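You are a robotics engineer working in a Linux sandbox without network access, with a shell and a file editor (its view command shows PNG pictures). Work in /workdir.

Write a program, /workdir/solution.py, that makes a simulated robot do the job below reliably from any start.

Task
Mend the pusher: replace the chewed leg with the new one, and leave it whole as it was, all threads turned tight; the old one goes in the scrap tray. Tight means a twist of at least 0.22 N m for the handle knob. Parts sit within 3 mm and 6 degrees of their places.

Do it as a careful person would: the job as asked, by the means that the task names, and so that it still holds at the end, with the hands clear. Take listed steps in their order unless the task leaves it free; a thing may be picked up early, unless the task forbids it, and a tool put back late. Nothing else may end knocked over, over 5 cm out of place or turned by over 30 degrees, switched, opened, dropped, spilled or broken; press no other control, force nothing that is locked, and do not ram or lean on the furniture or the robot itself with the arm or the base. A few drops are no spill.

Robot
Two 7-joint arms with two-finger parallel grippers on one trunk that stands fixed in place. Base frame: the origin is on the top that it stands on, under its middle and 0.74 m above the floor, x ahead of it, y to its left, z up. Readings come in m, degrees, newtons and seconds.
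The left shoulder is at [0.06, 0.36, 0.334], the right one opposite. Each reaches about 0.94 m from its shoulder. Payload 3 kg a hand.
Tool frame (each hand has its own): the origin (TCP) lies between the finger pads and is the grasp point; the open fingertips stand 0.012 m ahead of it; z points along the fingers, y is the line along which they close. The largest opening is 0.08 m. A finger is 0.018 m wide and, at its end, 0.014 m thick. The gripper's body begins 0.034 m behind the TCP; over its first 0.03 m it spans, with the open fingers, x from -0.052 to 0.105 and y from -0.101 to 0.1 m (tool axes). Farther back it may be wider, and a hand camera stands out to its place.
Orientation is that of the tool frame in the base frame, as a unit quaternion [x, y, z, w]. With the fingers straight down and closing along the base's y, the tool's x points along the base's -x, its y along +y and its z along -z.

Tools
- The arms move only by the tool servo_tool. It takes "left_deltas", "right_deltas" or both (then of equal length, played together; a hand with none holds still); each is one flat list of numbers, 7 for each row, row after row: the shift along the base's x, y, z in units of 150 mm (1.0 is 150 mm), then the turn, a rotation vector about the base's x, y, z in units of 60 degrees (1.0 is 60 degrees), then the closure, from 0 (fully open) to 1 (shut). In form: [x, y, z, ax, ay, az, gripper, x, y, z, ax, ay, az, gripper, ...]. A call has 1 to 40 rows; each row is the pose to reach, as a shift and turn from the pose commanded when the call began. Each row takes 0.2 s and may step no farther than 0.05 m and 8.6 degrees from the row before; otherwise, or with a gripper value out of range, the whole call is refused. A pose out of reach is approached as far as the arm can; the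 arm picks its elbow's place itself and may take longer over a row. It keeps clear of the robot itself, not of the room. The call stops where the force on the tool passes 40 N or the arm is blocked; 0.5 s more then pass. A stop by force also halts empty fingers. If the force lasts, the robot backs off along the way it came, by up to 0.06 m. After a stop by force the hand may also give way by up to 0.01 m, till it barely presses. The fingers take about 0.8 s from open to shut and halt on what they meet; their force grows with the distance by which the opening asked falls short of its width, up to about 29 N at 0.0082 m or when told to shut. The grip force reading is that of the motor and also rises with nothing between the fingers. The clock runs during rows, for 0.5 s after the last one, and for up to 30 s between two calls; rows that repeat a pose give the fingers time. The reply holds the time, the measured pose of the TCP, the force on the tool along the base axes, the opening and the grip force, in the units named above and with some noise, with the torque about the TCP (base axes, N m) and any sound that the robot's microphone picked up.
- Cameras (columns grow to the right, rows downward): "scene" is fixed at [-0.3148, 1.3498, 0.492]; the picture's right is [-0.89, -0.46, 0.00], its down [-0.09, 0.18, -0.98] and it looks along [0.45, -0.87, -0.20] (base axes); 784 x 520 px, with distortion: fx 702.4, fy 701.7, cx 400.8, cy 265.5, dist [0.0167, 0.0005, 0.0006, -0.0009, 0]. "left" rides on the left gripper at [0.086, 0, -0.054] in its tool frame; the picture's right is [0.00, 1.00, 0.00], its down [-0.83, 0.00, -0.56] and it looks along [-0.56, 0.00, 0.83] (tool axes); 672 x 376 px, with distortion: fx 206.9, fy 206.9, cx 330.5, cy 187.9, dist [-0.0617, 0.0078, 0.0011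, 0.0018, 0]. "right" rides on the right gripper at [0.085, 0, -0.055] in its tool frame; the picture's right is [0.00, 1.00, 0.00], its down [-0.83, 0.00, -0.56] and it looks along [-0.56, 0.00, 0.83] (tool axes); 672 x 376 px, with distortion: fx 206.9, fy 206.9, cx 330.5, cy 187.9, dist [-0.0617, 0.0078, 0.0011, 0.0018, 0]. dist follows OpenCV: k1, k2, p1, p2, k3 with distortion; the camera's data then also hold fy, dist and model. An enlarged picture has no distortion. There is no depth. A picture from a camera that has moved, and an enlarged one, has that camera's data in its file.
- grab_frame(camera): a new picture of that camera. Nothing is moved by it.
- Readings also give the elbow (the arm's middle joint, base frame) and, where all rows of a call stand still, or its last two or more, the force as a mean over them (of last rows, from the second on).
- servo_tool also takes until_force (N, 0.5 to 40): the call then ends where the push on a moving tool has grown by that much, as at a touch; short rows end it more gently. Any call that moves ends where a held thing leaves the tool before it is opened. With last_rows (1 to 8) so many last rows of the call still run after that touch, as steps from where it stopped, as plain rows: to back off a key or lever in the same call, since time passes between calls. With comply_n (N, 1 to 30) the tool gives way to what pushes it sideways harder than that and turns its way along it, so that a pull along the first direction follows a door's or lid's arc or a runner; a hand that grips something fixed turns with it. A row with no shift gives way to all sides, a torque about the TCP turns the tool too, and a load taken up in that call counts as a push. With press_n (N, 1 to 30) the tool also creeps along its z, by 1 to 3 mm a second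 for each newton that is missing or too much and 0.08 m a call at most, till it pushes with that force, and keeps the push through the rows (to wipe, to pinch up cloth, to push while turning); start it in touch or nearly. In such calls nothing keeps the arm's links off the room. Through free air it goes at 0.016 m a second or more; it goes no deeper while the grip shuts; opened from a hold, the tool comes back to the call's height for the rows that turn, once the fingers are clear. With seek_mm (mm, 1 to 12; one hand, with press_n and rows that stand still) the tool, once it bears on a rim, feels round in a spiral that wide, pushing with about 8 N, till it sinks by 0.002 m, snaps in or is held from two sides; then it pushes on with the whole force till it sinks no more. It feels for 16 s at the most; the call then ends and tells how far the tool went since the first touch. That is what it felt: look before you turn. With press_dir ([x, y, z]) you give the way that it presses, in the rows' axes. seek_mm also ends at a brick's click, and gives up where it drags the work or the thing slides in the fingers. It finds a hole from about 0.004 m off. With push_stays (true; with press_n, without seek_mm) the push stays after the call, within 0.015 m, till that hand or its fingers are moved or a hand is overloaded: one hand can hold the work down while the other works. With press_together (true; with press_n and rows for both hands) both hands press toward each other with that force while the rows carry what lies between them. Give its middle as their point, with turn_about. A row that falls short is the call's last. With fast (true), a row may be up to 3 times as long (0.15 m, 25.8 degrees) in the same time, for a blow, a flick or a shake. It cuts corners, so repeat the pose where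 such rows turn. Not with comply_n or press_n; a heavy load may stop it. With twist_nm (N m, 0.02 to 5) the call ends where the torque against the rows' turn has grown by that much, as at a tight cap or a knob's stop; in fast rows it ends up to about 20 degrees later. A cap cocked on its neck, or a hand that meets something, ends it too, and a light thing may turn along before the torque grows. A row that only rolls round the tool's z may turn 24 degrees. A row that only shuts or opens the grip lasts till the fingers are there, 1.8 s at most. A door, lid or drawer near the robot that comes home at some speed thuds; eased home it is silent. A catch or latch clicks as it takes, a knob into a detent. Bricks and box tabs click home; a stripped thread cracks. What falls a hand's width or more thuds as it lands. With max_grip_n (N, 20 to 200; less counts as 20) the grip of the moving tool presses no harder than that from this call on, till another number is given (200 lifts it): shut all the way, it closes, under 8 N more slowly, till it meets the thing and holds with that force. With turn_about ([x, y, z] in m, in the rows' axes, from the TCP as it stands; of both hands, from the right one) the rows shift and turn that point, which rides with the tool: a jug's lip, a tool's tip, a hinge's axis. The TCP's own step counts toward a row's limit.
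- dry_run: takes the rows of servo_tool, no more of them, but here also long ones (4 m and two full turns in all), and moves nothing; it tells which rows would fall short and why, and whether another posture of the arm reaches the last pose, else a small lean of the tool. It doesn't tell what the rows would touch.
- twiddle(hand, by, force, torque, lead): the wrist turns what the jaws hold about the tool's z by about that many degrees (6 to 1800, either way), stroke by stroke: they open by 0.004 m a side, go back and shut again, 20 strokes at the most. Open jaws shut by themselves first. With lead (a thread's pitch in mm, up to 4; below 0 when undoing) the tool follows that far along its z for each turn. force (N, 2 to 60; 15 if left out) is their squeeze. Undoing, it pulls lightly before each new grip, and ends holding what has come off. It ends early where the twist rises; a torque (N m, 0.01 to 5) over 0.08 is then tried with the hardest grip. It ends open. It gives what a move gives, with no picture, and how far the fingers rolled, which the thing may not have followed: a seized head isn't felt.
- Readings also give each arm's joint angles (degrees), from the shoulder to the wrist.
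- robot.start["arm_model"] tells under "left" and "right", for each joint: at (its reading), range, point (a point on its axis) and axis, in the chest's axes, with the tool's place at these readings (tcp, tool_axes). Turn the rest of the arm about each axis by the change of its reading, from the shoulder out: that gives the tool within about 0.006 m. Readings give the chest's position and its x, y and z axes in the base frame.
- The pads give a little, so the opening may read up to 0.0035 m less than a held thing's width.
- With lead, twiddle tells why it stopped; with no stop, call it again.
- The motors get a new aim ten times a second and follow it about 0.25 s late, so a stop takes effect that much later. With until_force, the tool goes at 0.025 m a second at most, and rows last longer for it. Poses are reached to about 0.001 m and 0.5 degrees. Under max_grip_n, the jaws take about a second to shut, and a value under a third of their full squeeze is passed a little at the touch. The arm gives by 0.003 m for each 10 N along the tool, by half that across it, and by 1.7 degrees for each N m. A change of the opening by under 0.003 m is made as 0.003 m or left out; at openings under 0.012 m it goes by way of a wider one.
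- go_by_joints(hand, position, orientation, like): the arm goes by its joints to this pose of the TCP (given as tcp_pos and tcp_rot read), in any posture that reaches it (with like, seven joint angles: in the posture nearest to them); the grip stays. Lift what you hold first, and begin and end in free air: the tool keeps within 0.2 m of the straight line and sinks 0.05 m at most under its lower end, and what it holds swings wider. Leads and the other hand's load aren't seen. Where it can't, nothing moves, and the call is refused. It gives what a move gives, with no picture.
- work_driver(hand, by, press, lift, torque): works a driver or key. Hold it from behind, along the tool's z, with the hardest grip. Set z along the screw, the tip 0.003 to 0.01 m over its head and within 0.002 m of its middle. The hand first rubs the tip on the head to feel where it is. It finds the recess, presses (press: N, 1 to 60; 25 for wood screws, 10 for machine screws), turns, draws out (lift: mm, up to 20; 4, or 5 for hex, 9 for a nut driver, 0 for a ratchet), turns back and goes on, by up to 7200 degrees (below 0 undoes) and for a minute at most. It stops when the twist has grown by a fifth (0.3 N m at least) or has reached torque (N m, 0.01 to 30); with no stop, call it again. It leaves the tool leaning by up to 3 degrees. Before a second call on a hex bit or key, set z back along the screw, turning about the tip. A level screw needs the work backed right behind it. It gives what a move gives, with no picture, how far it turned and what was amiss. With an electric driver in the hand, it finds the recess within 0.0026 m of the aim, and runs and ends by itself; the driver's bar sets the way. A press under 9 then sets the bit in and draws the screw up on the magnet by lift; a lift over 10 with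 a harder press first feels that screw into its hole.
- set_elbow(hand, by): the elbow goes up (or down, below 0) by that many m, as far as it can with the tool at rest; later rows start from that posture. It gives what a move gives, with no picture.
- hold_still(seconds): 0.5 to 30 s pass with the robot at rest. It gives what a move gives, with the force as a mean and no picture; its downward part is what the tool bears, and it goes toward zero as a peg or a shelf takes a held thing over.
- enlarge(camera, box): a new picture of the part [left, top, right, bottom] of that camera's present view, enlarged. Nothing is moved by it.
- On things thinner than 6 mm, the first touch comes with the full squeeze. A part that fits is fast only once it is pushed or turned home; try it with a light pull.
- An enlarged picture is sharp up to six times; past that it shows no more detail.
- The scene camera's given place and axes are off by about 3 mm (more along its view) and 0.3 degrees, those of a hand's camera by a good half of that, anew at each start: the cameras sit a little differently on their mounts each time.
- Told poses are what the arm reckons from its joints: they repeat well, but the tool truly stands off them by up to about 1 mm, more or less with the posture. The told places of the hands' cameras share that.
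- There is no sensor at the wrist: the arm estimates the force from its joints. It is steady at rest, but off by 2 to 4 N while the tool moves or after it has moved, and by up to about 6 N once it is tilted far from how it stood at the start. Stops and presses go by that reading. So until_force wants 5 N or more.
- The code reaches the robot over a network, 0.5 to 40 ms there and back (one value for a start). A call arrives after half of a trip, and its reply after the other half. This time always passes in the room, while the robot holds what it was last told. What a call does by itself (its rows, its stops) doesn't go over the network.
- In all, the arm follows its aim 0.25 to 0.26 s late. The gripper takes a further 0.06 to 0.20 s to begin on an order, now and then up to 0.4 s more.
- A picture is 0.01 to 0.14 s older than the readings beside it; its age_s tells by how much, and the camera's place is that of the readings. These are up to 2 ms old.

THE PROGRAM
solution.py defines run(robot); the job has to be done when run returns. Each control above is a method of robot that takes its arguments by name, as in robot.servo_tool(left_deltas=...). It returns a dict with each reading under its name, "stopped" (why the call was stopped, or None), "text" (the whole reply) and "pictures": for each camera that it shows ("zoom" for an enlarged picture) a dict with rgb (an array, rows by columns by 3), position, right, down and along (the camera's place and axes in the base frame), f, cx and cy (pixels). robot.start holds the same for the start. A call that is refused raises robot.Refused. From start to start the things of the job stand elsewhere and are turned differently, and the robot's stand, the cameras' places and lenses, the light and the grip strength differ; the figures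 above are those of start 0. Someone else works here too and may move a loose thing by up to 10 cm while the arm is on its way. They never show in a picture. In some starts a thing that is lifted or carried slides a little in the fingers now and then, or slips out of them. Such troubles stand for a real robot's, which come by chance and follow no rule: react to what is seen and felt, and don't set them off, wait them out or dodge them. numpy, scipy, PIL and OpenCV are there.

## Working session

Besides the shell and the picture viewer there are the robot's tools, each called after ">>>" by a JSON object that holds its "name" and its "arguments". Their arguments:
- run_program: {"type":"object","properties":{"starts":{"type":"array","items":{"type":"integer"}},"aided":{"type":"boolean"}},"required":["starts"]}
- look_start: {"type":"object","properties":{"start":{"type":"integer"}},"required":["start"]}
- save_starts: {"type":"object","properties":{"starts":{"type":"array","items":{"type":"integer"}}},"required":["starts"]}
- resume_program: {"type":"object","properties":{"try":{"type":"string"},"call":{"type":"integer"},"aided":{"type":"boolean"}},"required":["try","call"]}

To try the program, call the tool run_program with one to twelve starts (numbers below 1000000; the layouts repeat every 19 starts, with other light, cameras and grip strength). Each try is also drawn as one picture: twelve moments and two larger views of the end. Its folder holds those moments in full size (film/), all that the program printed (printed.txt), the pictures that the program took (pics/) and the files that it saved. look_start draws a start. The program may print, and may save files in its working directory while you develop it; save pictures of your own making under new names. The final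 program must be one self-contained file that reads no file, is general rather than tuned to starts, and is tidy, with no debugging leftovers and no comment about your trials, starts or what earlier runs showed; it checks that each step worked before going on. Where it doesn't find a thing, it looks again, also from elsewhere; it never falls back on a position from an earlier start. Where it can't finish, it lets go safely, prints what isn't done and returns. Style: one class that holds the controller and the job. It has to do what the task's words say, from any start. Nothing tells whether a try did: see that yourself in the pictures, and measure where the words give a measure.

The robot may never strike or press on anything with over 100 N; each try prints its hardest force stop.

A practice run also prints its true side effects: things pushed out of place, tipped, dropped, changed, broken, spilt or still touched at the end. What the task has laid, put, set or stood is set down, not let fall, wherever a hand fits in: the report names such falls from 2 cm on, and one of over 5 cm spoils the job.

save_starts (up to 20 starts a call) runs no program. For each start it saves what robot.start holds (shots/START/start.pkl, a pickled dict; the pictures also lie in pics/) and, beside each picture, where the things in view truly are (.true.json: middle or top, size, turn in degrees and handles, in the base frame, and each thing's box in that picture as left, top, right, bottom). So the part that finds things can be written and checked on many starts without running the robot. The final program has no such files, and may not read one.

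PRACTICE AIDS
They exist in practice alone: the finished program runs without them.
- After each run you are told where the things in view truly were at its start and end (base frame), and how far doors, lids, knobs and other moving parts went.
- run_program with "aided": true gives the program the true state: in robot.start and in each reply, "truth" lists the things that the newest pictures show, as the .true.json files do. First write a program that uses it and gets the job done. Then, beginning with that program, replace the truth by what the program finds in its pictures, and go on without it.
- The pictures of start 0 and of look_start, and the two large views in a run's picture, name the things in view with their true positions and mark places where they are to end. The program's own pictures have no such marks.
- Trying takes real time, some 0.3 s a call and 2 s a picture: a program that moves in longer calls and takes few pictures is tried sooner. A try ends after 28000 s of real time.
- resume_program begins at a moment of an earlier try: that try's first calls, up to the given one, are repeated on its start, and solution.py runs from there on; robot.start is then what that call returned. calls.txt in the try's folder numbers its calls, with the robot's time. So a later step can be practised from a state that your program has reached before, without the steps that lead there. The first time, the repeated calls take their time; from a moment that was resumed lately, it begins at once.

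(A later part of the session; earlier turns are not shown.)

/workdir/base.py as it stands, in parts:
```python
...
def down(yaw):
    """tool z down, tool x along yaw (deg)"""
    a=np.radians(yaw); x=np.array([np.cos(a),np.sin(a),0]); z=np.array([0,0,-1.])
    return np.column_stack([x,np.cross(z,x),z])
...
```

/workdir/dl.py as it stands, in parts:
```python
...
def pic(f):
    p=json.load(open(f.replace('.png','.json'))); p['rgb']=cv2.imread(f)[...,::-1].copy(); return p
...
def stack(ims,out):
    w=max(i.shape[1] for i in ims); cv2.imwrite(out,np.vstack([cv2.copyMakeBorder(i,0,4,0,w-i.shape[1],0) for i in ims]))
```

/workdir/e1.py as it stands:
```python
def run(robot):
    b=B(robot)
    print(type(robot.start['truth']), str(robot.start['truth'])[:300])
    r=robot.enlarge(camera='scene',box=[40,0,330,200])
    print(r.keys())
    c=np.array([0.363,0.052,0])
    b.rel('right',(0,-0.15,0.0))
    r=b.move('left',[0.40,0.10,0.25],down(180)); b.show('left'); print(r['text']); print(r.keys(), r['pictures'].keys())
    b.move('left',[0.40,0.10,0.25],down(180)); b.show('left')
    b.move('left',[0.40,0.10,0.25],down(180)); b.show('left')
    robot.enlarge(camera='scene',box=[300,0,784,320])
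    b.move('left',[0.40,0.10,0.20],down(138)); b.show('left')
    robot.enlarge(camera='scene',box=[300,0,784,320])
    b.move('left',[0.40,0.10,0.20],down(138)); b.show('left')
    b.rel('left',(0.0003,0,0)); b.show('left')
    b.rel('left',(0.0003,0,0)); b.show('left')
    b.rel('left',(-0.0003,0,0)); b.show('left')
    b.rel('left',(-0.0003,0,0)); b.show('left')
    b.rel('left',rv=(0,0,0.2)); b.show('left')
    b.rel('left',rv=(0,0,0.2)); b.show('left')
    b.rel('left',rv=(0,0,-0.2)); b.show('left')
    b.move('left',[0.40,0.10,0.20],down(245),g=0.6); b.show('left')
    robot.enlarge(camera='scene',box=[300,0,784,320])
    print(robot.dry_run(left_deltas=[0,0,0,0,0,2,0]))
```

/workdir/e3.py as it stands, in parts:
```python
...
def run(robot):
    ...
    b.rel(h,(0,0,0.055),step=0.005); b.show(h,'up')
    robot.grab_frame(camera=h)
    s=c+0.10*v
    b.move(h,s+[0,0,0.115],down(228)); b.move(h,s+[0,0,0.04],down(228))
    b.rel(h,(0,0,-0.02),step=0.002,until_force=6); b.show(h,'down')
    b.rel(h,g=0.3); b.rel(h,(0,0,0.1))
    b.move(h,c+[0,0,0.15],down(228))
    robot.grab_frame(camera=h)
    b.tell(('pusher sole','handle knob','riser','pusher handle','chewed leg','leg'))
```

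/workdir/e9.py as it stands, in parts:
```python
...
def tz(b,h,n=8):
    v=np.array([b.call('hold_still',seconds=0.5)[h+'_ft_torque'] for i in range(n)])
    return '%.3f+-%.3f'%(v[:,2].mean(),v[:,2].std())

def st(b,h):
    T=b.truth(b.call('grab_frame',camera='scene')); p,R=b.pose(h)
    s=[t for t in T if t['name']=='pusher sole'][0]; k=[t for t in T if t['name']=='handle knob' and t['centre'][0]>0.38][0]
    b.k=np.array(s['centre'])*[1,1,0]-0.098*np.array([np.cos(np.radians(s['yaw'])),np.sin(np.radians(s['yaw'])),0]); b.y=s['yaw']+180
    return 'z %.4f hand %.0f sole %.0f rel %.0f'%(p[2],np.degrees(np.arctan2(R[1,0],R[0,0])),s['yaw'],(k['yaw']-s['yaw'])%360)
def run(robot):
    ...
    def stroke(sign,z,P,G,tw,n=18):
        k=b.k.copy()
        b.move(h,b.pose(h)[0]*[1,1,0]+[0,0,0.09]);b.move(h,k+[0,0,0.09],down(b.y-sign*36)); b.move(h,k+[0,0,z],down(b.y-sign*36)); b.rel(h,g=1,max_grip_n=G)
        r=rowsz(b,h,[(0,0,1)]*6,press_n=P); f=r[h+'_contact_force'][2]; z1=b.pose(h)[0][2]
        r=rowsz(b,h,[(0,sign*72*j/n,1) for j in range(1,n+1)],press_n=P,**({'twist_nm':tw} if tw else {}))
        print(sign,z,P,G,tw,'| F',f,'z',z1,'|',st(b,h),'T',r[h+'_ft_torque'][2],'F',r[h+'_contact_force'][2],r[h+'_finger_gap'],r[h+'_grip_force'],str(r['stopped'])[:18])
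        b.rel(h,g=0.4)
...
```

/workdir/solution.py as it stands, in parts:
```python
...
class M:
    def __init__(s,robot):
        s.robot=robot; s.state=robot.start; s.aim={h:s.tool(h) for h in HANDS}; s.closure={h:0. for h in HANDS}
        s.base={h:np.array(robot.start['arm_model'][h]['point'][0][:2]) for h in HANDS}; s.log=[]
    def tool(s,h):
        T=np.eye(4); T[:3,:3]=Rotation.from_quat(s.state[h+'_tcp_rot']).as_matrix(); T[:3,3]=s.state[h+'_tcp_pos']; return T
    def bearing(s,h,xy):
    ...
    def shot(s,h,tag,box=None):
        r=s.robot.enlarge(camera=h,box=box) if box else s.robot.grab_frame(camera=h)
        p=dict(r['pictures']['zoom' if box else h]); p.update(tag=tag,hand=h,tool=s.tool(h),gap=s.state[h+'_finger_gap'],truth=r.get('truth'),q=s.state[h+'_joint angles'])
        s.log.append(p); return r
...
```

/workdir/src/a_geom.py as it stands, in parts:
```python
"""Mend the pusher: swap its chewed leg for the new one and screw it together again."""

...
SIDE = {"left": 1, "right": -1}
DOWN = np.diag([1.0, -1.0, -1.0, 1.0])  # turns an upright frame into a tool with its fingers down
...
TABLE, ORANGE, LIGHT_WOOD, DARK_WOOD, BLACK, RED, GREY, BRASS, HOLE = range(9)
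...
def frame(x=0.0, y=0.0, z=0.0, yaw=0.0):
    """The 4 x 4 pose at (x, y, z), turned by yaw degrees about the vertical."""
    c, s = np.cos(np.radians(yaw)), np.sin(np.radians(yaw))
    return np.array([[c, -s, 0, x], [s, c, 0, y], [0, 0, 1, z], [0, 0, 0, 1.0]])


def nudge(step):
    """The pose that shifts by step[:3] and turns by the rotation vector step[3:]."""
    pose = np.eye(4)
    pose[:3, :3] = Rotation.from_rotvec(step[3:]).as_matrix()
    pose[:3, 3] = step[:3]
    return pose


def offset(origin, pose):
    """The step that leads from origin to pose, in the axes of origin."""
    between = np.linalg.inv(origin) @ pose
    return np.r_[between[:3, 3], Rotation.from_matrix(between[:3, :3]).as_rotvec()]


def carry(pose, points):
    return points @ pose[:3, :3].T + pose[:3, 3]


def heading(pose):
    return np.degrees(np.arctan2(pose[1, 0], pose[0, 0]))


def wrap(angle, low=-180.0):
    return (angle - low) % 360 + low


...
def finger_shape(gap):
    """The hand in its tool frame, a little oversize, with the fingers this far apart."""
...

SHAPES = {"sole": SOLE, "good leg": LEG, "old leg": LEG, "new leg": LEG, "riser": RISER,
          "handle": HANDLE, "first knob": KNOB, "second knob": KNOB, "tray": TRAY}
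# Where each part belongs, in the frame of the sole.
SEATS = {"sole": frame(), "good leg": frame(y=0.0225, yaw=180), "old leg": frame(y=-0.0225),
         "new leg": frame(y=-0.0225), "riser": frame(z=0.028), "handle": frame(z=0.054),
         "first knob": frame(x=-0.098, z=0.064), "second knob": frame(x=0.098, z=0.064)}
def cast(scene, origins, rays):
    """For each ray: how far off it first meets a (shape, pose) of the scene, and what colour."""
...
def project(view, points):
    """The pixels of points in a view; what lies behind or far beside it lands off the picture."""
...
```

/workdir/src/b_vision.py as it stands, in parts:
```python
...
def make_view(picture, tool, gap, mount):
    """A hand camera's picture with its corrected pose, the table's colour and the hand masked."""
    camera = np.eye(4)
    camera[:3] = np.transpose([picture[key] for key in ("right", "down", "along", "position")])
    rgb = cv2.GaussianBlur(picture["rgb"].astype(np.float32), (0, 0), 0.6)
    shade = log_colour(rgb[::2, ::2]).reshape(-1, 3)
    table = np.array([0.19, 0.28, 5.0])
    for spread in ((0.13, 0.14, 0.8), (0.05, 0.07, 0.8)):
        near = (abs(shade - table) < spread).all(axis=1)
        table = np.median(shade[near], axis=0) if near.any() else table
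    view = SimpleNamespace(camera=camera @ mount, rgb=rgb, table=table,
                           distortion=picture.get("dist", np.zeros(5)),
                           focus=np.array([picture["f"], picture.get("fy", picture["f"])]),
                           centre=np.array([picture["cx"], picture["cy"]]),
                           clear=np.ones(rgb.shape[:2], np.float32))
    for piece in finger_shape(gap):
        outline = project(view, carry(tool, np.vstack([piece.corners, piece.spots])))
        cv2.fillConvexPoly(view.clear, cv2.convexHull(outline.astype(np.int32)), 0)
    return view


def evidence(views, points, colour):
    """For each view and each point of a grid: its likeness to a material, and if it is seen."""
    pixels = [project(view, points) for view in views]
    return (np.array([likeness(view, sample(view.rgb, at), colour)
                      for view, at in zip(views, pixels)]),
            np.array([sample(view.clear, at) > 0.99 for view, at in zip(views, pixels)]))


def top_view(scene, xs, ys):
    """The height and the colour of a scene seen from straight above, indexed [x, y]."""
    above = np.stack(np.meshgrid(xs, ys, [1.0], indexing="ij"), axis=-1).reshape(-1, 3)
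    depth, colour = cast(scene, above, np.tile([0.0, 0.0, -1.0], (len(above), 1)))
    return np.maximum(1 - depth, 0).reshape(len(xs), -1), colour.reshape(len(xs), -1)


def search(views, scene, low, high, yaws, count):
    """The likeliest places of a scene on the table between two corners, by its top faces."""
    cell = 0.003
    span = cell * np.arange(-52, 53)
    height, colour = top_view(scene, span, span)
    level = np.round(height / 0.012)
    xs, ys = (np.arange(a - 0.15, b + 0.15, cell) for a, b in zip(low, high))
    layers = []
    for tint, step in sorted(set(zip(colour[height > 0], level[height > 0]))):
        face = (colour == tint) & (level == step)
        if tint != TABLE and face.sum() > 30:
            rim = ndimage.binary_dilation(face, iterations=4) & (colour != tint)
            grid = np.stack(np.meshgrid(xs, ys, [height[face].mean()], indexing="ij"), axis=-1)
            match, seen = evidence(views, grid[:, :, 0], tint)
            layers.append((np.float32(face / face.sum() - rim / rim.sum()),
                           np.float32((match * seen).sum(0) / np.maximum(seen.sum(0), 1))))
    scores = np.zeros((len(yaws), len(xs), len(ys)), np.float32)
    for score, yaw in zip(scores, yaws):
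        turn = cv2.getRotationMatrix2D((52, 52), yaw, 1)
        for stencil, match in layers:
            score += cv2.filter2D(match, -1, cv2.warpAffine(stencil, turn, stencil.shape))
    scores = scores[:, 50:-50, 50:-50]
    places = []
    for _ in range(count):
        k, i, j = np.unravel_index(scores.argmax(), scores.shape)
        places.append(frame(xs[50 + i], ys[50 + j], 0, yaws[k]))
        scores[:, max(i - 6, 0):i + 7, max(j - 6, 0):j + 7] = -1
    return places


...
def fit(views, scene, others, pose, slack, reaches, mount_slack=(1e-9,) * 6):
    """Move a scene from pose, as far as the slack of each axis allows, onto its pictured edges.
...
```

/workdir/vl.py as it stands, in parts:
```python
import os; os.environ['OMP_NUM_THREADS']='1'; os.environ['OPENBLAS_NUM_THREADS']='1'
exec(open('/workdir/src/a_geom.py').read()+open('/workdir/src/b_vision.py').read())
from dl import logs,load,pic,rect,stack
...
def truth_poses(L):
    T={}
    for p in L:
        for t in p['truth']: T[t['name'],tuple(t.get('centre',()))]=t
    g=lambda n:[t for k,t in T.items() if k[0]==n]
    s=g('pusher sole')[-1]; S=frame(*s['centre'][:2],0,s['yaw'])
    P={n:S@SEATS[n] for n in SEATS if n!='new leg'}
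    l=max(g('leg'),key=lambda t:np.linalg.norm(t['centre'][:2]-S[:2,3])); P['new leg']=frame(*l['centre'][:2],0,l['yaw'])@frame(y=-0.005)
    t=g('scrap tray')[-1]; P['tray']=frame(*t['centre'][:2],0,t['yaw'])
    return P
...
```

View /workdir/tmp/m.png

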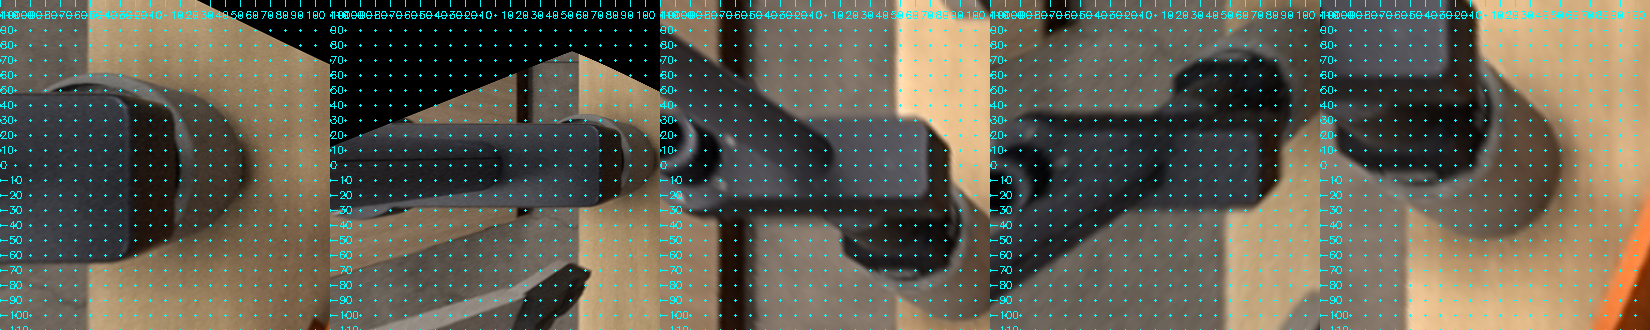

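```bash
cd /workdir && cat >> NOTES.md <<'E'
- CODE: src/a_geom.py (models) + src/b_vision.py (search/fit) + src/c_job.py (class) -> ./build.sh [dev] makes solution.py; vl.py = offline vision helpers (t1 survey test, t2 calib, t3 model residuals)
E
python - <<'E'
s=open('src/b_vision.py').read()
s=s.replace('''    for piece in finger_shape(gap):
        outline = project(view, carry(tool, np.vstack([piece.corners, piece.spots])))
        cv2.fillConvexPoly(view.clear, cv2.convexHull(outline.astype(np.int32)), 0)
    return view
''','''    return masked(view, [(finger_shape(gap), tool)])


def masked(view, scene, margin=0):
    """The view without what the scene covers in it, and so many pixels around that."""
    clear = np.ones_like(view.clear)
    for shape, pose in scene:
        for piece in shape:
            outline = project(view, carry(pose, np.vstack([piece.corners, piece.spots])))
            cv2.fillConvexPoly(clear, cv2.convexHull(outline.round().astype(np.int32)), 0)
    clear = view.clear * cv2.erode(clear, np.ones((2 * margin + 1,) * 2))
    return SimpleNamespace(**{**vars(view), "clear": clear})
''')
s=s.replace('''            layers.append((np.float32(face / face.sum() - rim / rim.sum()),
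                           np.float32((match * seen).sum(0) / np.maximum(seen.sum(0), 1))))
''','''            agreed = ((match * seen).sum(axis=0) / np.maximum(seen.sum(axis=0), 1)) ** 2
            layers.append((np.float32(face / face.sum() - rim / rim.sum()), np.float32(agreed)))
''')
open('src/b_vision.py','w').write(s)
E
cat > src/c_job.py <<'E'

KNOBS = ("first knob", "second knob")
# How each thing is taken: the TCP's height over its foot and offsets along it, its width between
# the pads, the jaws' opening, and the height over its seat from which it is put in.
GRIPS = {
    "sole": SimpleNamespace(z=0.12, offsets=(0.0,), width=0.022, opening=0.05, entry=0.0),
    "handle": SimpleNamespace(z=0.066, offsets=(0.012,), width=0.022, opening=0.05, entry=0.03),
    "riser": SimpleNamespace(z=0.029, offsets=(0.02,), width=0.03, opening=0.05, entry=0.056),
    **dict.fromkeys(("old leg", "new leg"), SimpleNamespace(
        z=0.0435, offsets=(0.02, 0.04, 0.06), width=0.013, opening=0.031, entry=0.035)),
    **dict.fromkeys(KNOBS, SimpleNamespace(
        z=0.026, offsets=(0.0,), width=0.033, opening=0.046, entry=0.02))}

# Leeway of a fit along and about a thing's own axes, in m and radians.
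STANDING = (0.02, 0.02, 0.0007, 0.002, 0.002, 0.3)
IN_HAND = (0.01, 0.001, 0.003, 0.008, 0.08, 0.008)
KNOB_IN_HAND = (0.003, 0.003, 0.001, 0.005, 0.005, 0.5)
SEATED = (0.002, 0.002, 0.004, 0.002, 0.02, 0.02)
KNOB_SEATED = (0.0005, 0.0005, 0.005, 0.002, 0.002, 0.5)
MOUNT = (0.0015, 0.0015, 0.0015, 0.003, 0.003, 0.003)
SURE, LIKELY = 0.5, 0.33  # shares of a thing's edges that a picture has to bear out

PITCH = 0.00125
THREAD = 2150  # degrees from a knob's first bite to its seat
SPIN = 216  # a quick stroke: three of a knob's five lobes
SPIN_HEIGHT = 0.0985  # the hand's body clears the handle all round, the fingertips hold a knob
FIRM_HEIGHT = 0.0855  # the pads cover a knob's whole head, the body stays beside the handle
TIGHT = 0.45  # N m, with the margin that the press and the coarse torque reading call for

CELL = 0.005
MAP_X, MAP_Y = np.arange(-0.2, 0.85, CELL), np.arange(-0.8, 0.8, CELL)
GRID = np.stack(np.meshgrid(MAP_X, MAP_Y, [0.0], indexing="ij"), axis=-1)[:, :, 0]
# The underside of a hand with its fingers down, from the TCP.
UNDERSIDE = np.array(
    [(x, y, -0.034) for x in (-0.025, 0, 0.025) for y in np.linspace(-0.1, 0.1, 11)]
    + [(x, y, -0.045) for x in (-0.052, 0.05, 0.075, 0.105) for y in (-0.018, 0.018)]
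    + [(0, y, 0.012) for y in np.linspace(-0.036, 0.036, 7)])


def grip_on(name, yaw, along):
    """The tool's pose in the frame of a thing that it takes."""
    return frame(yaw=yaw) @ frame(x=along, z=GRIPS[name].z) @ DOWN


def raised(pose, height):
    return frame(z=height) @ pose


def heights_under(heights, poses, points):
    """By how much a height map stands above the points, at each of the poses."""
    world = points @ np.swapaxes(poses[:, :3, :3], 1, 2) + poses[:, None, :3, 3]
    i = np.clip(np.round((world[..., 0] - MAP_X[0]) / CELL), 0, len(MAP_X) - 1).astype(int)
    j = np.clip(np.round((world[..., 1] - MAP_Y[0]) / CELL), 0, len(MAP_Y) - 1).astype(int)
    return heights[i, j] - world[..., 2]


def widened(heights, margin):
    size = 2 * round(margin / CELL) + 1
    return cv2.dilate(heights, cv2.getStructuringElement(cv2.MORPH_ELLIPSE, (size, size)))


def crowding(heights, poses, points):
    """A cost for each pose: 10 or more where the points would touch, less where they come near."""
    cost = np.zeros(len(poses))
    for margin, weight in ((0.005, 10), (0.015, 1.5), (0.03, 0.3)):
        hits = heights_under(widened(heights, margin), poses, points) > 0.003
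        cost += weight * (hits.any(axis=1) + 3 * hits.mean(axis=1))
    return cost


class PusherMender:
    """Takes the pusher apart, swaps its leg and puts it together again, one hand at a time."""

    def __init__(self, robot):
        self.robot = robot
        self.state = robot.start
        self.base = {h: np.array(robot.start["arm_model"][h]["point"][0][:2]) for h in HANDS}
        self.aim = {hand: self.tool(hand) for hand in HANDS}
        self.opening = dict.fromkeys(HANDS, 0.08)
        self.mount = dict.fromkeys(HANDS, np.eye(4))
        self.parked = set()
        self.hand = "left"
        # Each known thing rests on a holder (None for the table, a hand, or the sole) at a pose.
        self.holder, self.local = {}, {}
        self.bare = np.zeros(GRID.shape[:2], bool)
        self.clutter = np.zeros(GRID.shape[:2], np.float32)

    # ---- What is where

    def tool(self, hand):
        pose = frame(*self.state[hand + "_tcp_pos"])
        pose[:3, :3] = Rotation.from_quat(self.state[hand + "_tcp_rot"]).as_matrix()
        return pose

    def reading(self, name):
        return self.state[f"{self.hand}_{name}"]

    def pose(self, name):
        if name is None:
            return np.eye(4)
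        if name in HANDS:
            return self.tool(name)
        return self.pose(self.holder[name]) @ self.local[name]

    def put(self, name, holder, pose):
        self.holder[name], self.local[name] = holder, np.linalg.inv(self.pose(holder)) @ pose

    def held(self):
        return next((name for name in self.holder if self.holder[name] == self.hand), None)

    def root(self, name):
        return "sole" if self.holder[name] == "sole" else name

    def group(self, name):
        return [name] + [part for part in self.holder if self.holder[part] == name]

    def model(self, name):
        """A thing and what rides on it, as (shape, pose) in its own frame."""
        return [(SHAPES[part], np.eye(4) if part == name else self.local[part])
                for part in self.group(name)]

    def scene(self, without=()):
        return [(SHAPES[name], self.pose(name)) for name in self.holder if name not in without]

    def footprint(self, name):
        corners = np.vstack([carry(pose, piece.corners)
                             for shape, pose in self.model(name) for piece in shape])
        xs, ys = (np.linspace(a, b, int((b - a) / 0.014) + 2)
                  for a, b in zip(corners.min(axis=0)[:2], corners.max(axis=0)))
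        return np.array([(x, y, 0) for x in xs for y in ys])

    def heights(self, without=(), robot=True):
        """A height map of all that stands on the table."""
        heights = self.clutter.copy()
        for shape, pose in self.scene([*without, *(self.group(self.held()) if self.held() else ())]):
            for piece in shape:
                corners = carry(pose, piece.corners)
                cells = np.round((corners[:, 1::-1] - (MAP_Y[0], MAP_X[0])) / CELL).astype(np.int32)
                heights = np.maximum(heights, cv2.fillConvexPoly(
                    np.zeros_like(heights), cv2.convexHull(cells), corners[:, 2].max()))
        return np.where(robot & self.robot_cells(0), np.float32(0.6), heights)

    def robot_cells(self, margin):
        """The map's cells under the arms' feet and the post between them."""
        discs = [(self.base[hand], 0.095) for hand in HANDS] + [((0, 0), 0.055)]
        return np.any([np.linalg.norm(GRID[..., :2] - centre, axis=-1) < radius + margin
                       for centre, radius in discs], axis=0)

    # ---- Moving

    def bearing(self, hand, xy):
        away = self.base[hand] - xy
        return np.degrees(np.arctan2(away[..., 1], away[..., 0]))

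    def wrist(self, hand, poses):
        """The last joint's angle at tool poses with the fingers down."""
        yaw = np.degrees(np.arctan2(poses[..., 1, 0], poses[..., 0, 0]))
        return wrap(SIDE[hand] * (yaw - self.bearing(hand, poses[..., :2, 3])), -225)

    def with_wrist(self, hand, x, y, z, wrist):
        return frame(x, y, z, self.bearing(hand, np.array([x, y])) + SIDE[hand] * wrist) @ DOWN

    def strain(self, hand, poses):
        """A cost for each tool pose: 10 or more where the arm is at or past its limits."""
        reach, other = (np.linalg.norm(poses[:, :2, 3] - self.base[h], axis=1)
                        for h in (hand, HANDS[hand == "left"]))
        return (np.interp(reach, (0.265, 0.28, 0.3, 0.34, 0.45, 0.68, 0.75, 0.79),
                          (30, 8, 1, 0.1, 0, 0.3, 2, 30))
                + np.interp(other, (0.17, 0.21, 0.25, 0.3), (30, 4, 1, 0))
                + np.interp(self.wrist(hand, poses), (-208, -198, -175, 75, 105, 117),
                            (30, 1.5, 0, 0, 1.5, 30)))

    def across(self, start, goal):
        """Close-set (x, y, z, yaw) from one tool pose to another, round the robot's own parts."""
        share = np.linspace(0, 1, 120)
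        path = start[:3, 3] + share[:, None] * (goal[:3, 3] - start[:3, 3])
        for centre, radius in (((0, 0), 0.21), *((self.base[hand], 0.3) for hand in HANDS)):
            distance = np.linalg.norm(path[:, :2] - centre, axis=1)
            travel = np.linalg.norm(path[-1, :2] - path[0, :2]) * share
            least = np.minimum(radius, np.minimum(distance[0] + 0.7 * travel,
                                                  distance[-1] + 0.7 * travel[::-1]))
            path[:, :2] = centre + (path[:, :2] - centre) * np.maximum(1, least / distance)[:, None]
        wrist = np.interp(share, (0, 1), self.wrist(self.hand, np.array([start, goal])))
        yaw = np.unwrap(self.bearing(self.hand, path[:, :2]), period=360) + SIDE[self.hand] * wrist
        return np.column_stack([path, yaw])

    def rows_along(self, path, start, goal, step):
        """Poses along a path, a servo row apart, whose lean goes over from start's to goal's."""
        moves = np.diff(path, axis=0)
        cost = np.maximum(np.linalg.norm(moves[:, :3], axis=1) / step, abs(moves[:, 3]) / 7.8)
        leans = [offset(frame(yaw=heading(end)) @ DOWN, end) * [0, 0, 0, 1, 1, 1]
                 for end in (start, goal)]
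        cost = np.r_[0, np.cumsum(cost + 1e-6)]
        count = int(np.ceil(cost[-1] + np.degrees(np.linalg.norm(leans[1] - leans[0])) / 3))
        return [frame(*(np.interp(share * cost[-1], cost, axis) for axis in path.T)) @ DOWN
                @ nudge(leans[0] + share * (leans[1] - leans[0]))
                for share in np.arange(1, count + 1) / count]

    def straight(self, start, goal, step=0.04):
        turn = wrap(heading(goal) - heading(start))
        path = np.array([[*start[:3, 3], heading(start)], [*goal[:3, 3], heading(start) + turn]])
        return self.rows_along(path, start, goal, step)

    def route(self, start, goal, load=None, grip=None):
        """Poses from start to goal over all that is in the way; a load is carried low."""
        path = self.across(start, goal)
        points, floor = UNDERSIDE, 0.16
        if load:
            points = np.vstack([points, carry(np.linalg.inv(grip), self.footprint(load))])
            floor = 0
        level = np.array([frame(x, y, 0, yaw) @ DOWN for x, y, _, yaw in path])
        heights = widened(self.heights(self.group(load) if load else (), robot=False), 0.02)
        need = np.maximum(heights_under(heights, level, points).max(axis=1) + 0.018,
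                          min(floor, max(start[2, 3], goal[2, 3])))
        need[[0, -1]] = np.maximum(need[[0, -1]], (start[2, 3], goal[2, 3]))
        way = np.r_[0, np.cumsum(np.linalg.norm(np.diff(path, axis=0) * [1, 1, 0, 0.002], axis=1))]
        path[:, 2] = (need - (1.2 if load else 0.6) * abs(way[:, None] - way)).max(axis=1)
        path = np.vstack([[*start[:3, 3], path[0, 3]], path, [*goal[:3, 3], path[-1, 3]]])
        return self.rows_along(path, start, goal, 0.03 if load else 0.045)

    def deltas(self, poses, openings):
        aim, rows, turn = self.aim[self.hand], [], np.zeros(3)
        for pose, opening in zip(poses, openings):
            short = Rotation.from_matrix(pose[:3, :3] @ aim[:3, :3].T).as_rotvec(degrees=True)
            long = short * (1 - 360 / max(np.linalg.norm(short), 1e-9))
            turn = min((short, long), key=lambda way: np.linalg.norm(way - turn) - 1e-3 * (way is short))
            rows += [*(pose[:3, 3] - aim[:3, 3]) / 0.15, *turn / 60, 1 - opening / 0.08]
        return {self.hand + "_deltas": [float(value) for value in rows]}

    def reachable(self, poses):
        poses = poses[::-int(np.ceil(len(poses) / 40))][::-1]
        try:
            reply = self.robot.dry_run(**self.deltas(poses, [0.05] * len(poses)))
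        except self.robot.Refused:
            return False
        return "fall short" not in reply["text"]

    def servo(self, poses, openings=None, **options):
        """Run the working hand through poses. True if a stop asked for in options ended that."""
        hand, load = self.hand, self.held()
        openings = openings or [self.opening[hand]] * len(poses)
        self.parked.discard(hand)
        for first in range(0, len(poses), 40):
            rows = slice(first, first + 40)
            self.state = self.robot.servo_tool(**self.deltas(poses[rows], openings[rows]), **options)
            self.opening[hand] = openings[rows][-1]
            aim, tool = poses[rows][-1], self.tool(hand)
            error = offset(aim, tool)
            astray = np.linalg.norm(error[:3]) > 0.004 or np.linalg.norm(error[3:]) > 0.05
            known = not (astray or self.state["stopped"] or "press_n" in options)
            self.aim[hand] = aim @ nudge(0.25 * error) if known else tool
            if load and self.reading("finger_gap") < 0.004:
                self.put(load, None, frame(*tool[:2, 3], 0, heading(self.pose(load))))
                raise RuntimeError(f"the {load} slipped out of the fingers")
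            if options and self.state["stopped"]:
                return True
            if not known and not options:
                raise RuntimeError(f"the {hand} hand was stopped: {self.state['stopped']}")
        return False

    def move(self, goal, step=0.04, **options):
        return self.servo(self.straight(self.aim[self.hand], goal, step), **options)

    def travel(self, goal):
        load = self.held()
        poses = self.route(self.aim[self.hand], goal, load, load and np.linalg.inv(self.local[load]))
        if not self.reachable(poses):
            raise RuntimeError(f"the {self.hand} hand has no way to {goal[:3, 3].round(2)}")
        self.servo(poses)

    def set_jaws(self, opening):
        self.servo([self.aim[self.hand]], [opening])

    def use(self, hand):
        """Make this the working hand, with the other one out of its way."""
        self.hand = HANDS[hand == "left"]
        self.park()
        self.hand = hand

    def park(self):
        if self.hand not in self.parked:
            x, y = self.base[self.hand] + (-0.06, SIDE[self.hand] * 0.34)
            self.rise(0.2)
            self.travel(self.with_wrist(self.hand, x, y, 0.4, -45))
            self.parked.add(self.hand)

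    def rise(self, height):
        aim = self.aim[self.hand]
        if aim[2, 3] < height:
            self.move(raised(aim, height - aim[2, 3]))

    # ---- Looking

    def look(self):
        picture = self.robot.grab_frame(camera=self.hand)["pictures"][self.hand]
        return make_view(picture, self.tool(self.hand), self.reading("finger_gap"),
                         self.mount[self.hand])

    def best_fit(self, views, name, guesses, slack, reaches):
        """Fit a thing from each guess; gives the best pose and how well it is borne out."""
        scene, others = self.model(name), self.scene(self.group(name))
        return max((fit(views, scene, others, guess, slack, reaches)[:2] for guess in guesses),
                   key=lambda result: result[1])

    def variants(self, name, pose):
        """The turns of a pose that only a close fit can tell apart."""
        if name in KNOBS:
            return [pose @ frame(yaw=yaw) for yaw in (0, 24, -24)]
        return [pose, pose @ frame(yaw=180)] if name in ("old leg", "new leg") else [pose]

    def seek(self, views, name, radius):
        """Search the views for a thing on the table, this far round where it was."""
        last = self.pose(name)
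        others = self.scene(self.group(name))
        low = np.maximum(last[:2, 3] - radius, (-0.06, -0.55))
        high = np.minimum(last[:2, 3] + radius, (0.7, 0.5))
        yaws = heading(last) + (np.arange(-36, 36, 18) if name in KNOBS else np.arange(-90, 90, 5))
        places = search([masked(view, others, 1) for view in views], self.model(name),
                        low, high, yaws, 3)
        pose, support = self.best_fit(views, name, [guess for place in places for guess in
                                                    self.variants(name, place)], STANDING, (9, 5, 3, 2))
        if support > LIKELY:
            self.put(name, None, pose)
        return support > LIKELY

    def find(self, name, view):
        """Bring a standing thing's pose up to date from a view; gives how far it has moved."""
        last = self.pose(name)
        pose, support = self.best_fit([view], name, self.variants(name, last), STANDING, (8, 4, 2, 2))
        if support > SURE:
            self.put(name, None, pose)
        elif not self.seek([view], name, 0.12) and not self.seek(self.overview(), name, 1.0):
            raise RuntimeError(f"the {name} is nowhere to be seen")
        step = offset(last, self.pose(name))
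        return np.linalg.norm(step[:2]) + (0 if name in KNOBS else 0.1 * abs(step[5]))

    def overview(self):
        """High views of the whole workplace by the working hand."""
        views = []
        self.rise(0.25)
        for y, yaw in ((0.19, 90), (0.19, 0), (-0.17, 0), (-0.17, -90)):
            self.travel(frame(0.38, SIDE[self.hand] * y, 0.36, SIDE[self.hand] * yaw) @ DOWN)
            views.append(self.look())
        return views

    def survey(self):
        """Find the pusher, the tray and the new leg, and map what else is on the table."""
        for self.hand in HANDS:
            self.rise(0.38)
        outer, inner = sorted(HANDS, key=lambda hand: -SIDE[hand] * self.aim[hand][1, 3])
        self.hand = inner
        self.move(frame(0.45, SIDE[inner] * 0.15, 0.38, heading(self.aim[inner])) @ DOWN)
        self.use(inner)
        views = self.overview()
        for name in ("sole", "tray", "new leg"):
            self.put(name, None, frame(0.3))
            if name == "sole":
                for part in SEATS.keys() - {"sole", "new leg"}:
                    self.holder[part], self.local[part] = "sole", SEATS[part]
            if not self.seek(views, name, 1.0):
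                self.use(outer if self.hand == inner else inner)
                views = self.overview()
                if not self.seek(views, name, 1.0):
                    raise RuntimeError(f"the {name} is nowhere to be seen")
        self.map_table(views)

    def map_table(self, views):
        """Mark the bare table, and take all else as a slope that may rise away from the robot."""
        match, seen = evidence([masked(view, self.scene(), 3) for view in views], GRID, TABLE)
        beside = widened(np.float32(top_view(self.scene(), MAP_X, MAP_Y)[0]), 0.05) > 0
        bare = (match * seen > 0.5).any(axis=0) | (beside & ~seen.any(axis=0))
        self.bare = ndimage.binary_opening(ndimage.binary_closing(bare), iterations=2)
        row = np.arange(len(MAP_X))[:, None]
        last_bare = np.maximum.accumulate(np.where(self.bare, row, -1), axis=0)
        slope = np.minimum(0.012 + 1.5 * CELL * (row - last_bare), 0.28)
        self.clutter = np.float32(slope * (~self.bare & (last_bare >= 0) & ~self.robot_cells(0.05)))

    def calibrate(self):
        """Find the hand camera's true seat from three views of the pusher round one spot."""
        spots = np.array([self.with_wrist(self.hand, x, y, 0.21, -45) for x in np.arange(0.2, 0.43, 0.01)
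                          for y in np.arange(-0.25, 0.25, 0.01)])
        cost = (np.linalg.norm(spots[:, :2, 3] - self.pose("sole")[:2, 3], axis=1)
                + np.max([0.3 - np.linalg.norm(spots[:, :2, 3] - self.base[hand], axis=1)
                          for hand in HANDS], axis=0).clip(-0.02) * 5)
        views, moved = [], []
        for wrist in (-165, -45, 70):
            self.travel(self.with_wrist(self.hand, *spots[cost.argmin(), :3, 3], wrist))
            views.append(self.look())
            moved.append(self.find("sole", views[-1]))
        if max(moved[1:]) > 0.012:
            raise RuntimeError("the pusher moved between the views")
        pose, support, mount = fit(views, self.model("sole"), self.scene(self.group("sole")),
                                   self.pose("sole"), STANDING, (6, 3, 2, 2), MOUNT)
        if support < SURE:
            raise RuntimeError("the views of the pusher do not agree")
        self.mount[self.hand] = self.mount[self.hand] @ mount
        scars = [self.scars(views, pose @ SEATS[leg]) for leg in ("old leg", "good leg")]
        self.put("sole", None, pose)
        if scars[1] > scars[0]:
            self.put("sole", None, pose @ frame(yaw=180))
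            for knob in KNOBS:
                self.local[knob] = self.local[knob] @ frame(yaw=180)

    def scars(self, views, leg):
        """The share of a leg's top that the saw has marked black."""
        points = carry(leg, np.array([(x, 0.002 * y, 0.043) for x in np.arange(-0.085, 0.085, 0.001)
                                      for y in (-1, 1)]))
        match, seen = evidence(views, points[None], ORANGE)
        for shown, view in zip(seen, views):
            eye = view.camera[:3, 3]
            shown &= cast(self.scene(), eye, points - eye)[0] > 0.97
        return (seen & (match < 0.3)).sum() / max(seen.sum(), 1)

    def see_in_hand(self, name, view):
        """Fit the held thing, which may have slid or tipped between the pads."""
        pose = self.pose(name)
        if name in KNOBS:
            guesses, slack = self.variants(name, pose), KNOB_IN_HAND
        else:
            guesses, slack = [pose], IN_HAND
        found, support = self.best_fit([view], name, guesses, slack, (10, 5, 3, 2))
        if support < SURE:
            tool, local = self.tool(self.hand), self.local[name]
            guesses = [tool @ nudge([x, 0, z, 0, lean, 0]) @ local for x in (-0.012, 0, 0.012)
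                       for z in (0, 0.004) for lean in (-0.12, 0, 0.12)]
            found, support = self.best_fit([view], name, guesses, slack, (20, 10, 5, 3, 2))
        if support > LIKELY:
            self.put(name, self.hand, found)
        return support > LIKELY

    def see_seated(self, name, view):
        """Fit a part where it sits on the sole; gives its step from its proper seat."""
        seat = self.pose("sole") @ SEATS[name]
        guesses = self.variants(name, self.pose(name)) if name in KNOBS else [seat]
        pose, support = self.best_fit([view], name, guesses,
                                      KNOB_SEATED if name in KNOBS else SEATED, (8, 4, 2, 2))
        if support < LIKELY:
            raise RuntimeError(f"the {name} is not on the pusher")
        self.put(name, "sole", pose)
        return offset(seat, pose)

    # ---- Choosing

    def free_spots(self, name):
        """Places on the bare table for a thing, with a cost for each."""
        heights = np.maximum(self.heights(self.group(name)), np.float32(0.02) * ~self.bare)
        cells = np.argwhere(widened(heights, 0.025)[::4, ::4] == 0) * 4
        turns = [0] if name in KNOBS else np.arange(0, 360, 15)
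        poses = np.array([frame(yaw=yaw) for yaw in turns])[None].repeat(len(cells), axis=0)
        poses[:, :, :2, 3] = GRID[cells[:, 0], cells[:, 1], None, :2]
        poses = poses.reshape(-1, 4, 4)
        cost = crowding(heights, poses, self.footprint(name))
        cost += 3 * np.linalg.norm(poses[:, :2, 3] - self.pose(name)[:2, 3], axis=1)
        elbow_room = 0.175 if name == "handle" else 0.075
        for other in {"sole", "tray", "new leg"} - {name}:
            distance = np.linalg.norm(poses[:, :2, 3] - self.pose(other)[:2, 3], axis=1)
            cost += 40 * np.maximum(elbow_room - distance, 0)
        return poses, cost

    def choose(self, name, goals, costs, onto=None):
        """The easiest hand, grip and goal for moving a thing, or None if there is no way."""
        if self.held():
            grips = [(self.hand, np.linalg.inv(self.local[name]), 0)]
        else:
            here = self.heights(self.group(self.root(name)))
            grips = [(hand, grip_on(name, yaw, along), 25 * along + 0.7 * (hand != self.hand))
                     for hand in HANDS for along in GRIPS[name].offsets
                     for yaw in range(0, 360, 18 if name in KNOBS else 180)]
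            grips = [(hand, grip, cost + self.effort(hand, (self.pose(name) @ grip)[None], here)[0])
                     for hand, grip, cost in grips]
            grips = sorted(grips, key=lambda option: option[2])[:12]
        there = self.heights(self.group(name) + (self.group(onto) if onto else []))
        keep = np.argsort(costs)[:2500]
        goals, costs, options = goals[keep], costs[keep], []
        for hand, grip, cost in grips:
            total = cost + costs + self.effort(hand, goals @ grip, there)
            options += [(total[i], hand, grip, goals[i]) for i in np.argsort(total)[:3]]
        for cost, hand, grip, goal in sorted(options, key=lambda option: option[0])[:10]:
            if cost < 25:
                self.use(hand)
                if self.reachable(self.errand(name, grip, goal)):
                    return SimpleNamespace(grip=grip, goal=goal, cost=cost)
        return None

    def effort(self, hand, poses, heights):
        return self.strain(hand, poses) + crowding(heights, poses, UNDERSIDE)

    def errand(self, name, grip, goal):
        """The poses that the working hand would pass in bringing a thing to a goal."""
        start, poses = self.aim[self.hand], []
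        if not self.held():
            take = self.pose(name) @ grip
            poses, start = self.route(start, raised(take, 0.07)) + [take] * 3, raised(take, 0.05)
        return poses + self.route(start, raised(goal @ grip, 0.04), name, grip) + [goal @ grip]

    # ---- Taking and putting

    def pick(self, name, grip):
        """Look at a thing from just above, take it and lift it clear."""
        style, root = GRIPS[name], self.root(name)
        self.opening[self.hand] = 0.08
        self.travel(raised(self.pose(name) @ grip, 0.07))
        view, before = self.look(), self.pose(name)
        if self.find(root, view) > 0.015:
            raise RuntimeError(f"the {root} is not where it was")
        if root != name:
            self.see_seated(name, view)
        if name == "old leg" and root != name and self.scars([view], self.pose(name)) < 0.05:
            raise RuntimeError("this leg shows no saw marks")
        pose = self.pose(name)
        pose = frame(*pose[:3, 3], heading(before if name in KNOBS else pose))
        self.opening[self.hand] = style.opening
        self.move(raised(pose @ grip, 0.025))
        if self.move(pose @ grip, 0.005, until_force=9):
            raise RuntimeError(f"the fingers landed on the {name}")
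        self.grasp(name)
        self.local[name] = np.linalg.inv(grip) @ frame(yaw=heading(self.pose(name)) - heading(pose))
        self.holder[name] = self.hand
        self.move(raised(self.aim[self.hand], style.entry if root != name else 0.012), 0.008)
        view = self.look()
        if not self.see_in_hand(name, view):
            raise RuntimeError(f"the {name} does not sit well in the hand")
        if root != name:
            self.find(root, view)

    def grasp(self, name):
        self.set_jaws(0)
        self.check_gap(name)

    def check_gap(self, name):
        if abs(self.reading("finger_gap") - GRIPS[name].width) > 0.004:
            raise RuntimeError(f"the fingers missed the {name}")

    def lower(self, goal):
        """Go down until the load bears on something; gives how far short of the goal that is."""
        self.move(raised(goal, 0.006), 0.004, until_force=7) or self.move(
            raised(goal, -0.005), 0.002, until_force=7)
        return self.tool(self.hand)[2, 3] - goal[2, 3]

    def release(self, name, holder, pose):
        self.put(name, holder, pose)
        self.set_jaws(GRIPS[name].opening)
        self.move(raised(self.aim[self.hand], 0.07))
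        self.opening[self.hand] = 0.08

    def set_down(self, name, goal, onto=None):
        """Stand the held thing on the table, or in the tray."""
        grip = np.linalg.inv(self.local[name])
        self.travel(raised(goal @ grip, 0.04 if onto else 0.015))
        if onto:
            view, within = self.look(), np.linalg.inv(self.pose(onto)) @ goal
            if self.find(onto, view) > 0.015:
                raise RuntimeError(f"the {onto} is not where it was")
            self.see_in_hand(name, view)
            goal, grip = self.pose(onto) @ within, np.linalg.inv(self.local[name])
            self.move(raised(goal @ grip, 0.035))
        if abs(self.lower(goal @ grip)) > 0.006:
            raise RuntimeError(f"the {name} did not come to stand")
        self.release(name, None, goal)

    def insert(self, name, goal):
        """Line the held part up with its seat by eye and slide it down into it."""
        style = GRIPS[name]
        within = np.linalg.inv(self.pose("sole")) @ goal
        self.travel(raised(goal @ np.linalg.inv(self.local[name]), style.entry + 0.012))
        for shift in ((0, 0), (0, 0), (0, -1), (1, 0), (-1, 0), (0, 1), (1.5, -1), (-1.5, -1)):
            for _ in range(3):
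                view = self.look()
                if self.find("sole", view) > 0.015:
                    raise RuntimeError("the pusher is not where it was")
                if not self.see_in_hand(name, view):
                    raise RuntimeError(f"the {name} does not sit well in the hand")
                goal = self.seat_pose(name, within, 0.001 * np.array(shift))
                step = offset(self.tool(self.hand), raised(goal, style.entry))
                self.move(raised(goal, style.entry), 0.01)
                if np.linalg.norm(step[:2]) + 0.1 * np.linalg.norm(step[3:]) < 0.003:
                    break
            short = self.lower(raised(goal, 0.008 * (name in KNOBS)))
            if short < 0.003:
                return
            self.move(raised(goal, style.entry), 0.01)
        raise RuntimeError(f"the {name} does not go in")

    def seat_pose(self, name, within, shift):
        """The tool pose that puts the held part on its seat."""
        sole = self.pose("sole")
        seat = frame(*sole[:3, 3], heading(sole)) @ frame(*shift) @ within
        if name not in KNOBS:
            return seat @ np.linalg.inv(self.local[name])
        level = frame(yaw=heading(self.aim[self.hand])) @ DOWN
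        return frame(*seat[:3, 3] - carry(level, self.local[name][:3, 3])) @ level

    def bring(self, name, aims, onto=None):
        """Take a thing for one of the goals that aims() gives, if need be by way of the table."""
        for _ in range(3):
            if not self.held():
                plan = self.choose(name, *aims(), onto) or self.choose(name, *self.relay_spots(name))
                if not plan:
                    raise RuntimeError(f"no hand reaches the {name}")
                self.pick(name, plan.grip)
            plan = self.choose(name, *aims(), onto)
            if plan:
                return plan.goal
            self.unload()
        raise RuntimeError(f"there is no way to bring the {name} to its place")

    def relay_spots(self, name):
        """Free places that both hands reach."""
        poses, cost = self.free_spots(name)
        for hand in HANDS:
            reach = np.linalg.norm(poses[:, :2, 3] - self.base[hand], axis=1)
            cost += np.interp(reach, (0.28, 0.36, 0.62, 0.75), (3, 0, 0, 3))
        return poses, cost

    def unload(self):
        name = self.held()
        plan = self.choose(name, *self.turned(name, *self.relay_spots(name)))
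        if not plan:
            raise RuntimeError(f"there is no room for the {name}")
        self.set_down(name, plan.goal)

    def turned(self, name, poses, costs):
        """Goals for a knob in every turn, since any will do; other goals as they are."""
        if name not in KNOBS:
            return poses, costs
        turns = [frame(yaw=heading(self.pose(name)) + yaw) for yaw in range(-180, 180, 30)]
        extra = 0.002 * abs(np.arange(-180, 180, 30))
        poses = np.array([frame(*pose[:3, 3]) for pose in poses])
        return (np.concatenate([poses @ turn for turn in turns]),
                np.concatenate([costs + more for more in extra]))

    # ---- Knobs

    def knob_plans(self, knob, soles, heights):
        """For each hand and facing: its cost of working on a knob, at each pose of the sole."""
        outward = soles @ SEATS[knob] @ frame(z=-0.064, yaw=180 * (knob == KNOBS[0]))
        sweep = np.array([(0.105 * np.cos(a), 0.105 * np.sin(a), SPIN_HEIGHT + 0.034)
                          for a in np.radians(np.arange(0, 360, 12))])
        room = crowding(heights, outward, sweep)
        return {(hand, facing): room + 0.8 * (facing == 180) + np.max(
            [self.effort(hand, outward @ frame(z=FIRM_HEIGHT, yaw=facing + yaw) @ DOWN, heights)
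             for yaw in (-36, 0, 36)], axis=0) for hand in HANDS for facing in (0, 180)}

    def over_knob(self, knob, height, facing):
        """The tool pose on a knob's axis, turned by facing from the camera pointing outward."""
        sole = self.pose("sole")
        x, y, _ = (sole @ SEATS[knob])[:3, 3]
        return frame(x, y, sole[2, 3] + height, heading(sole) + 180 * (knob == KNOBS[0]) + facing) @ DOWN

    def spin_poses(self, knob):
        """The poses of one quick stroke, counterclockwise from above."""
        middle = self.with_wrist(self.hand, *self.over_knob(knob, SPIN_HEIGHT, 0)[:3, 3], -47)
        return [middle @ frame(z=-PITCH * yaw / 360, yaw=-yaw)
                for yaw in np.linspace(-SPIN / 2, SPIN / 2, 10)]

    def reach_knob(self, knob):
        """Bring a hand over a knob on the pusher and look at it; gives the hand's facing."""
        plans = self.knob_plans(knob, self.pose("sole")[None], self.heights(self.group("sole")))
        for hand, facing in sorted(plans, key=lambda key: plans[key][0] + 0.7 * (key[0] != self.hand)):
            self.use(hand)
            hover = self.over_knob(knob, 0.15, facing)
            firm = [self.over_knob(knob, FIRM_HEIGHT, facing + yaw) for yaw in (0, 36, -36)]
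            spin = self.spin_poses(knob)[::3]
            if self.reachable(self.route(self.aim[hand], hover)[::-3][::-1] + firm
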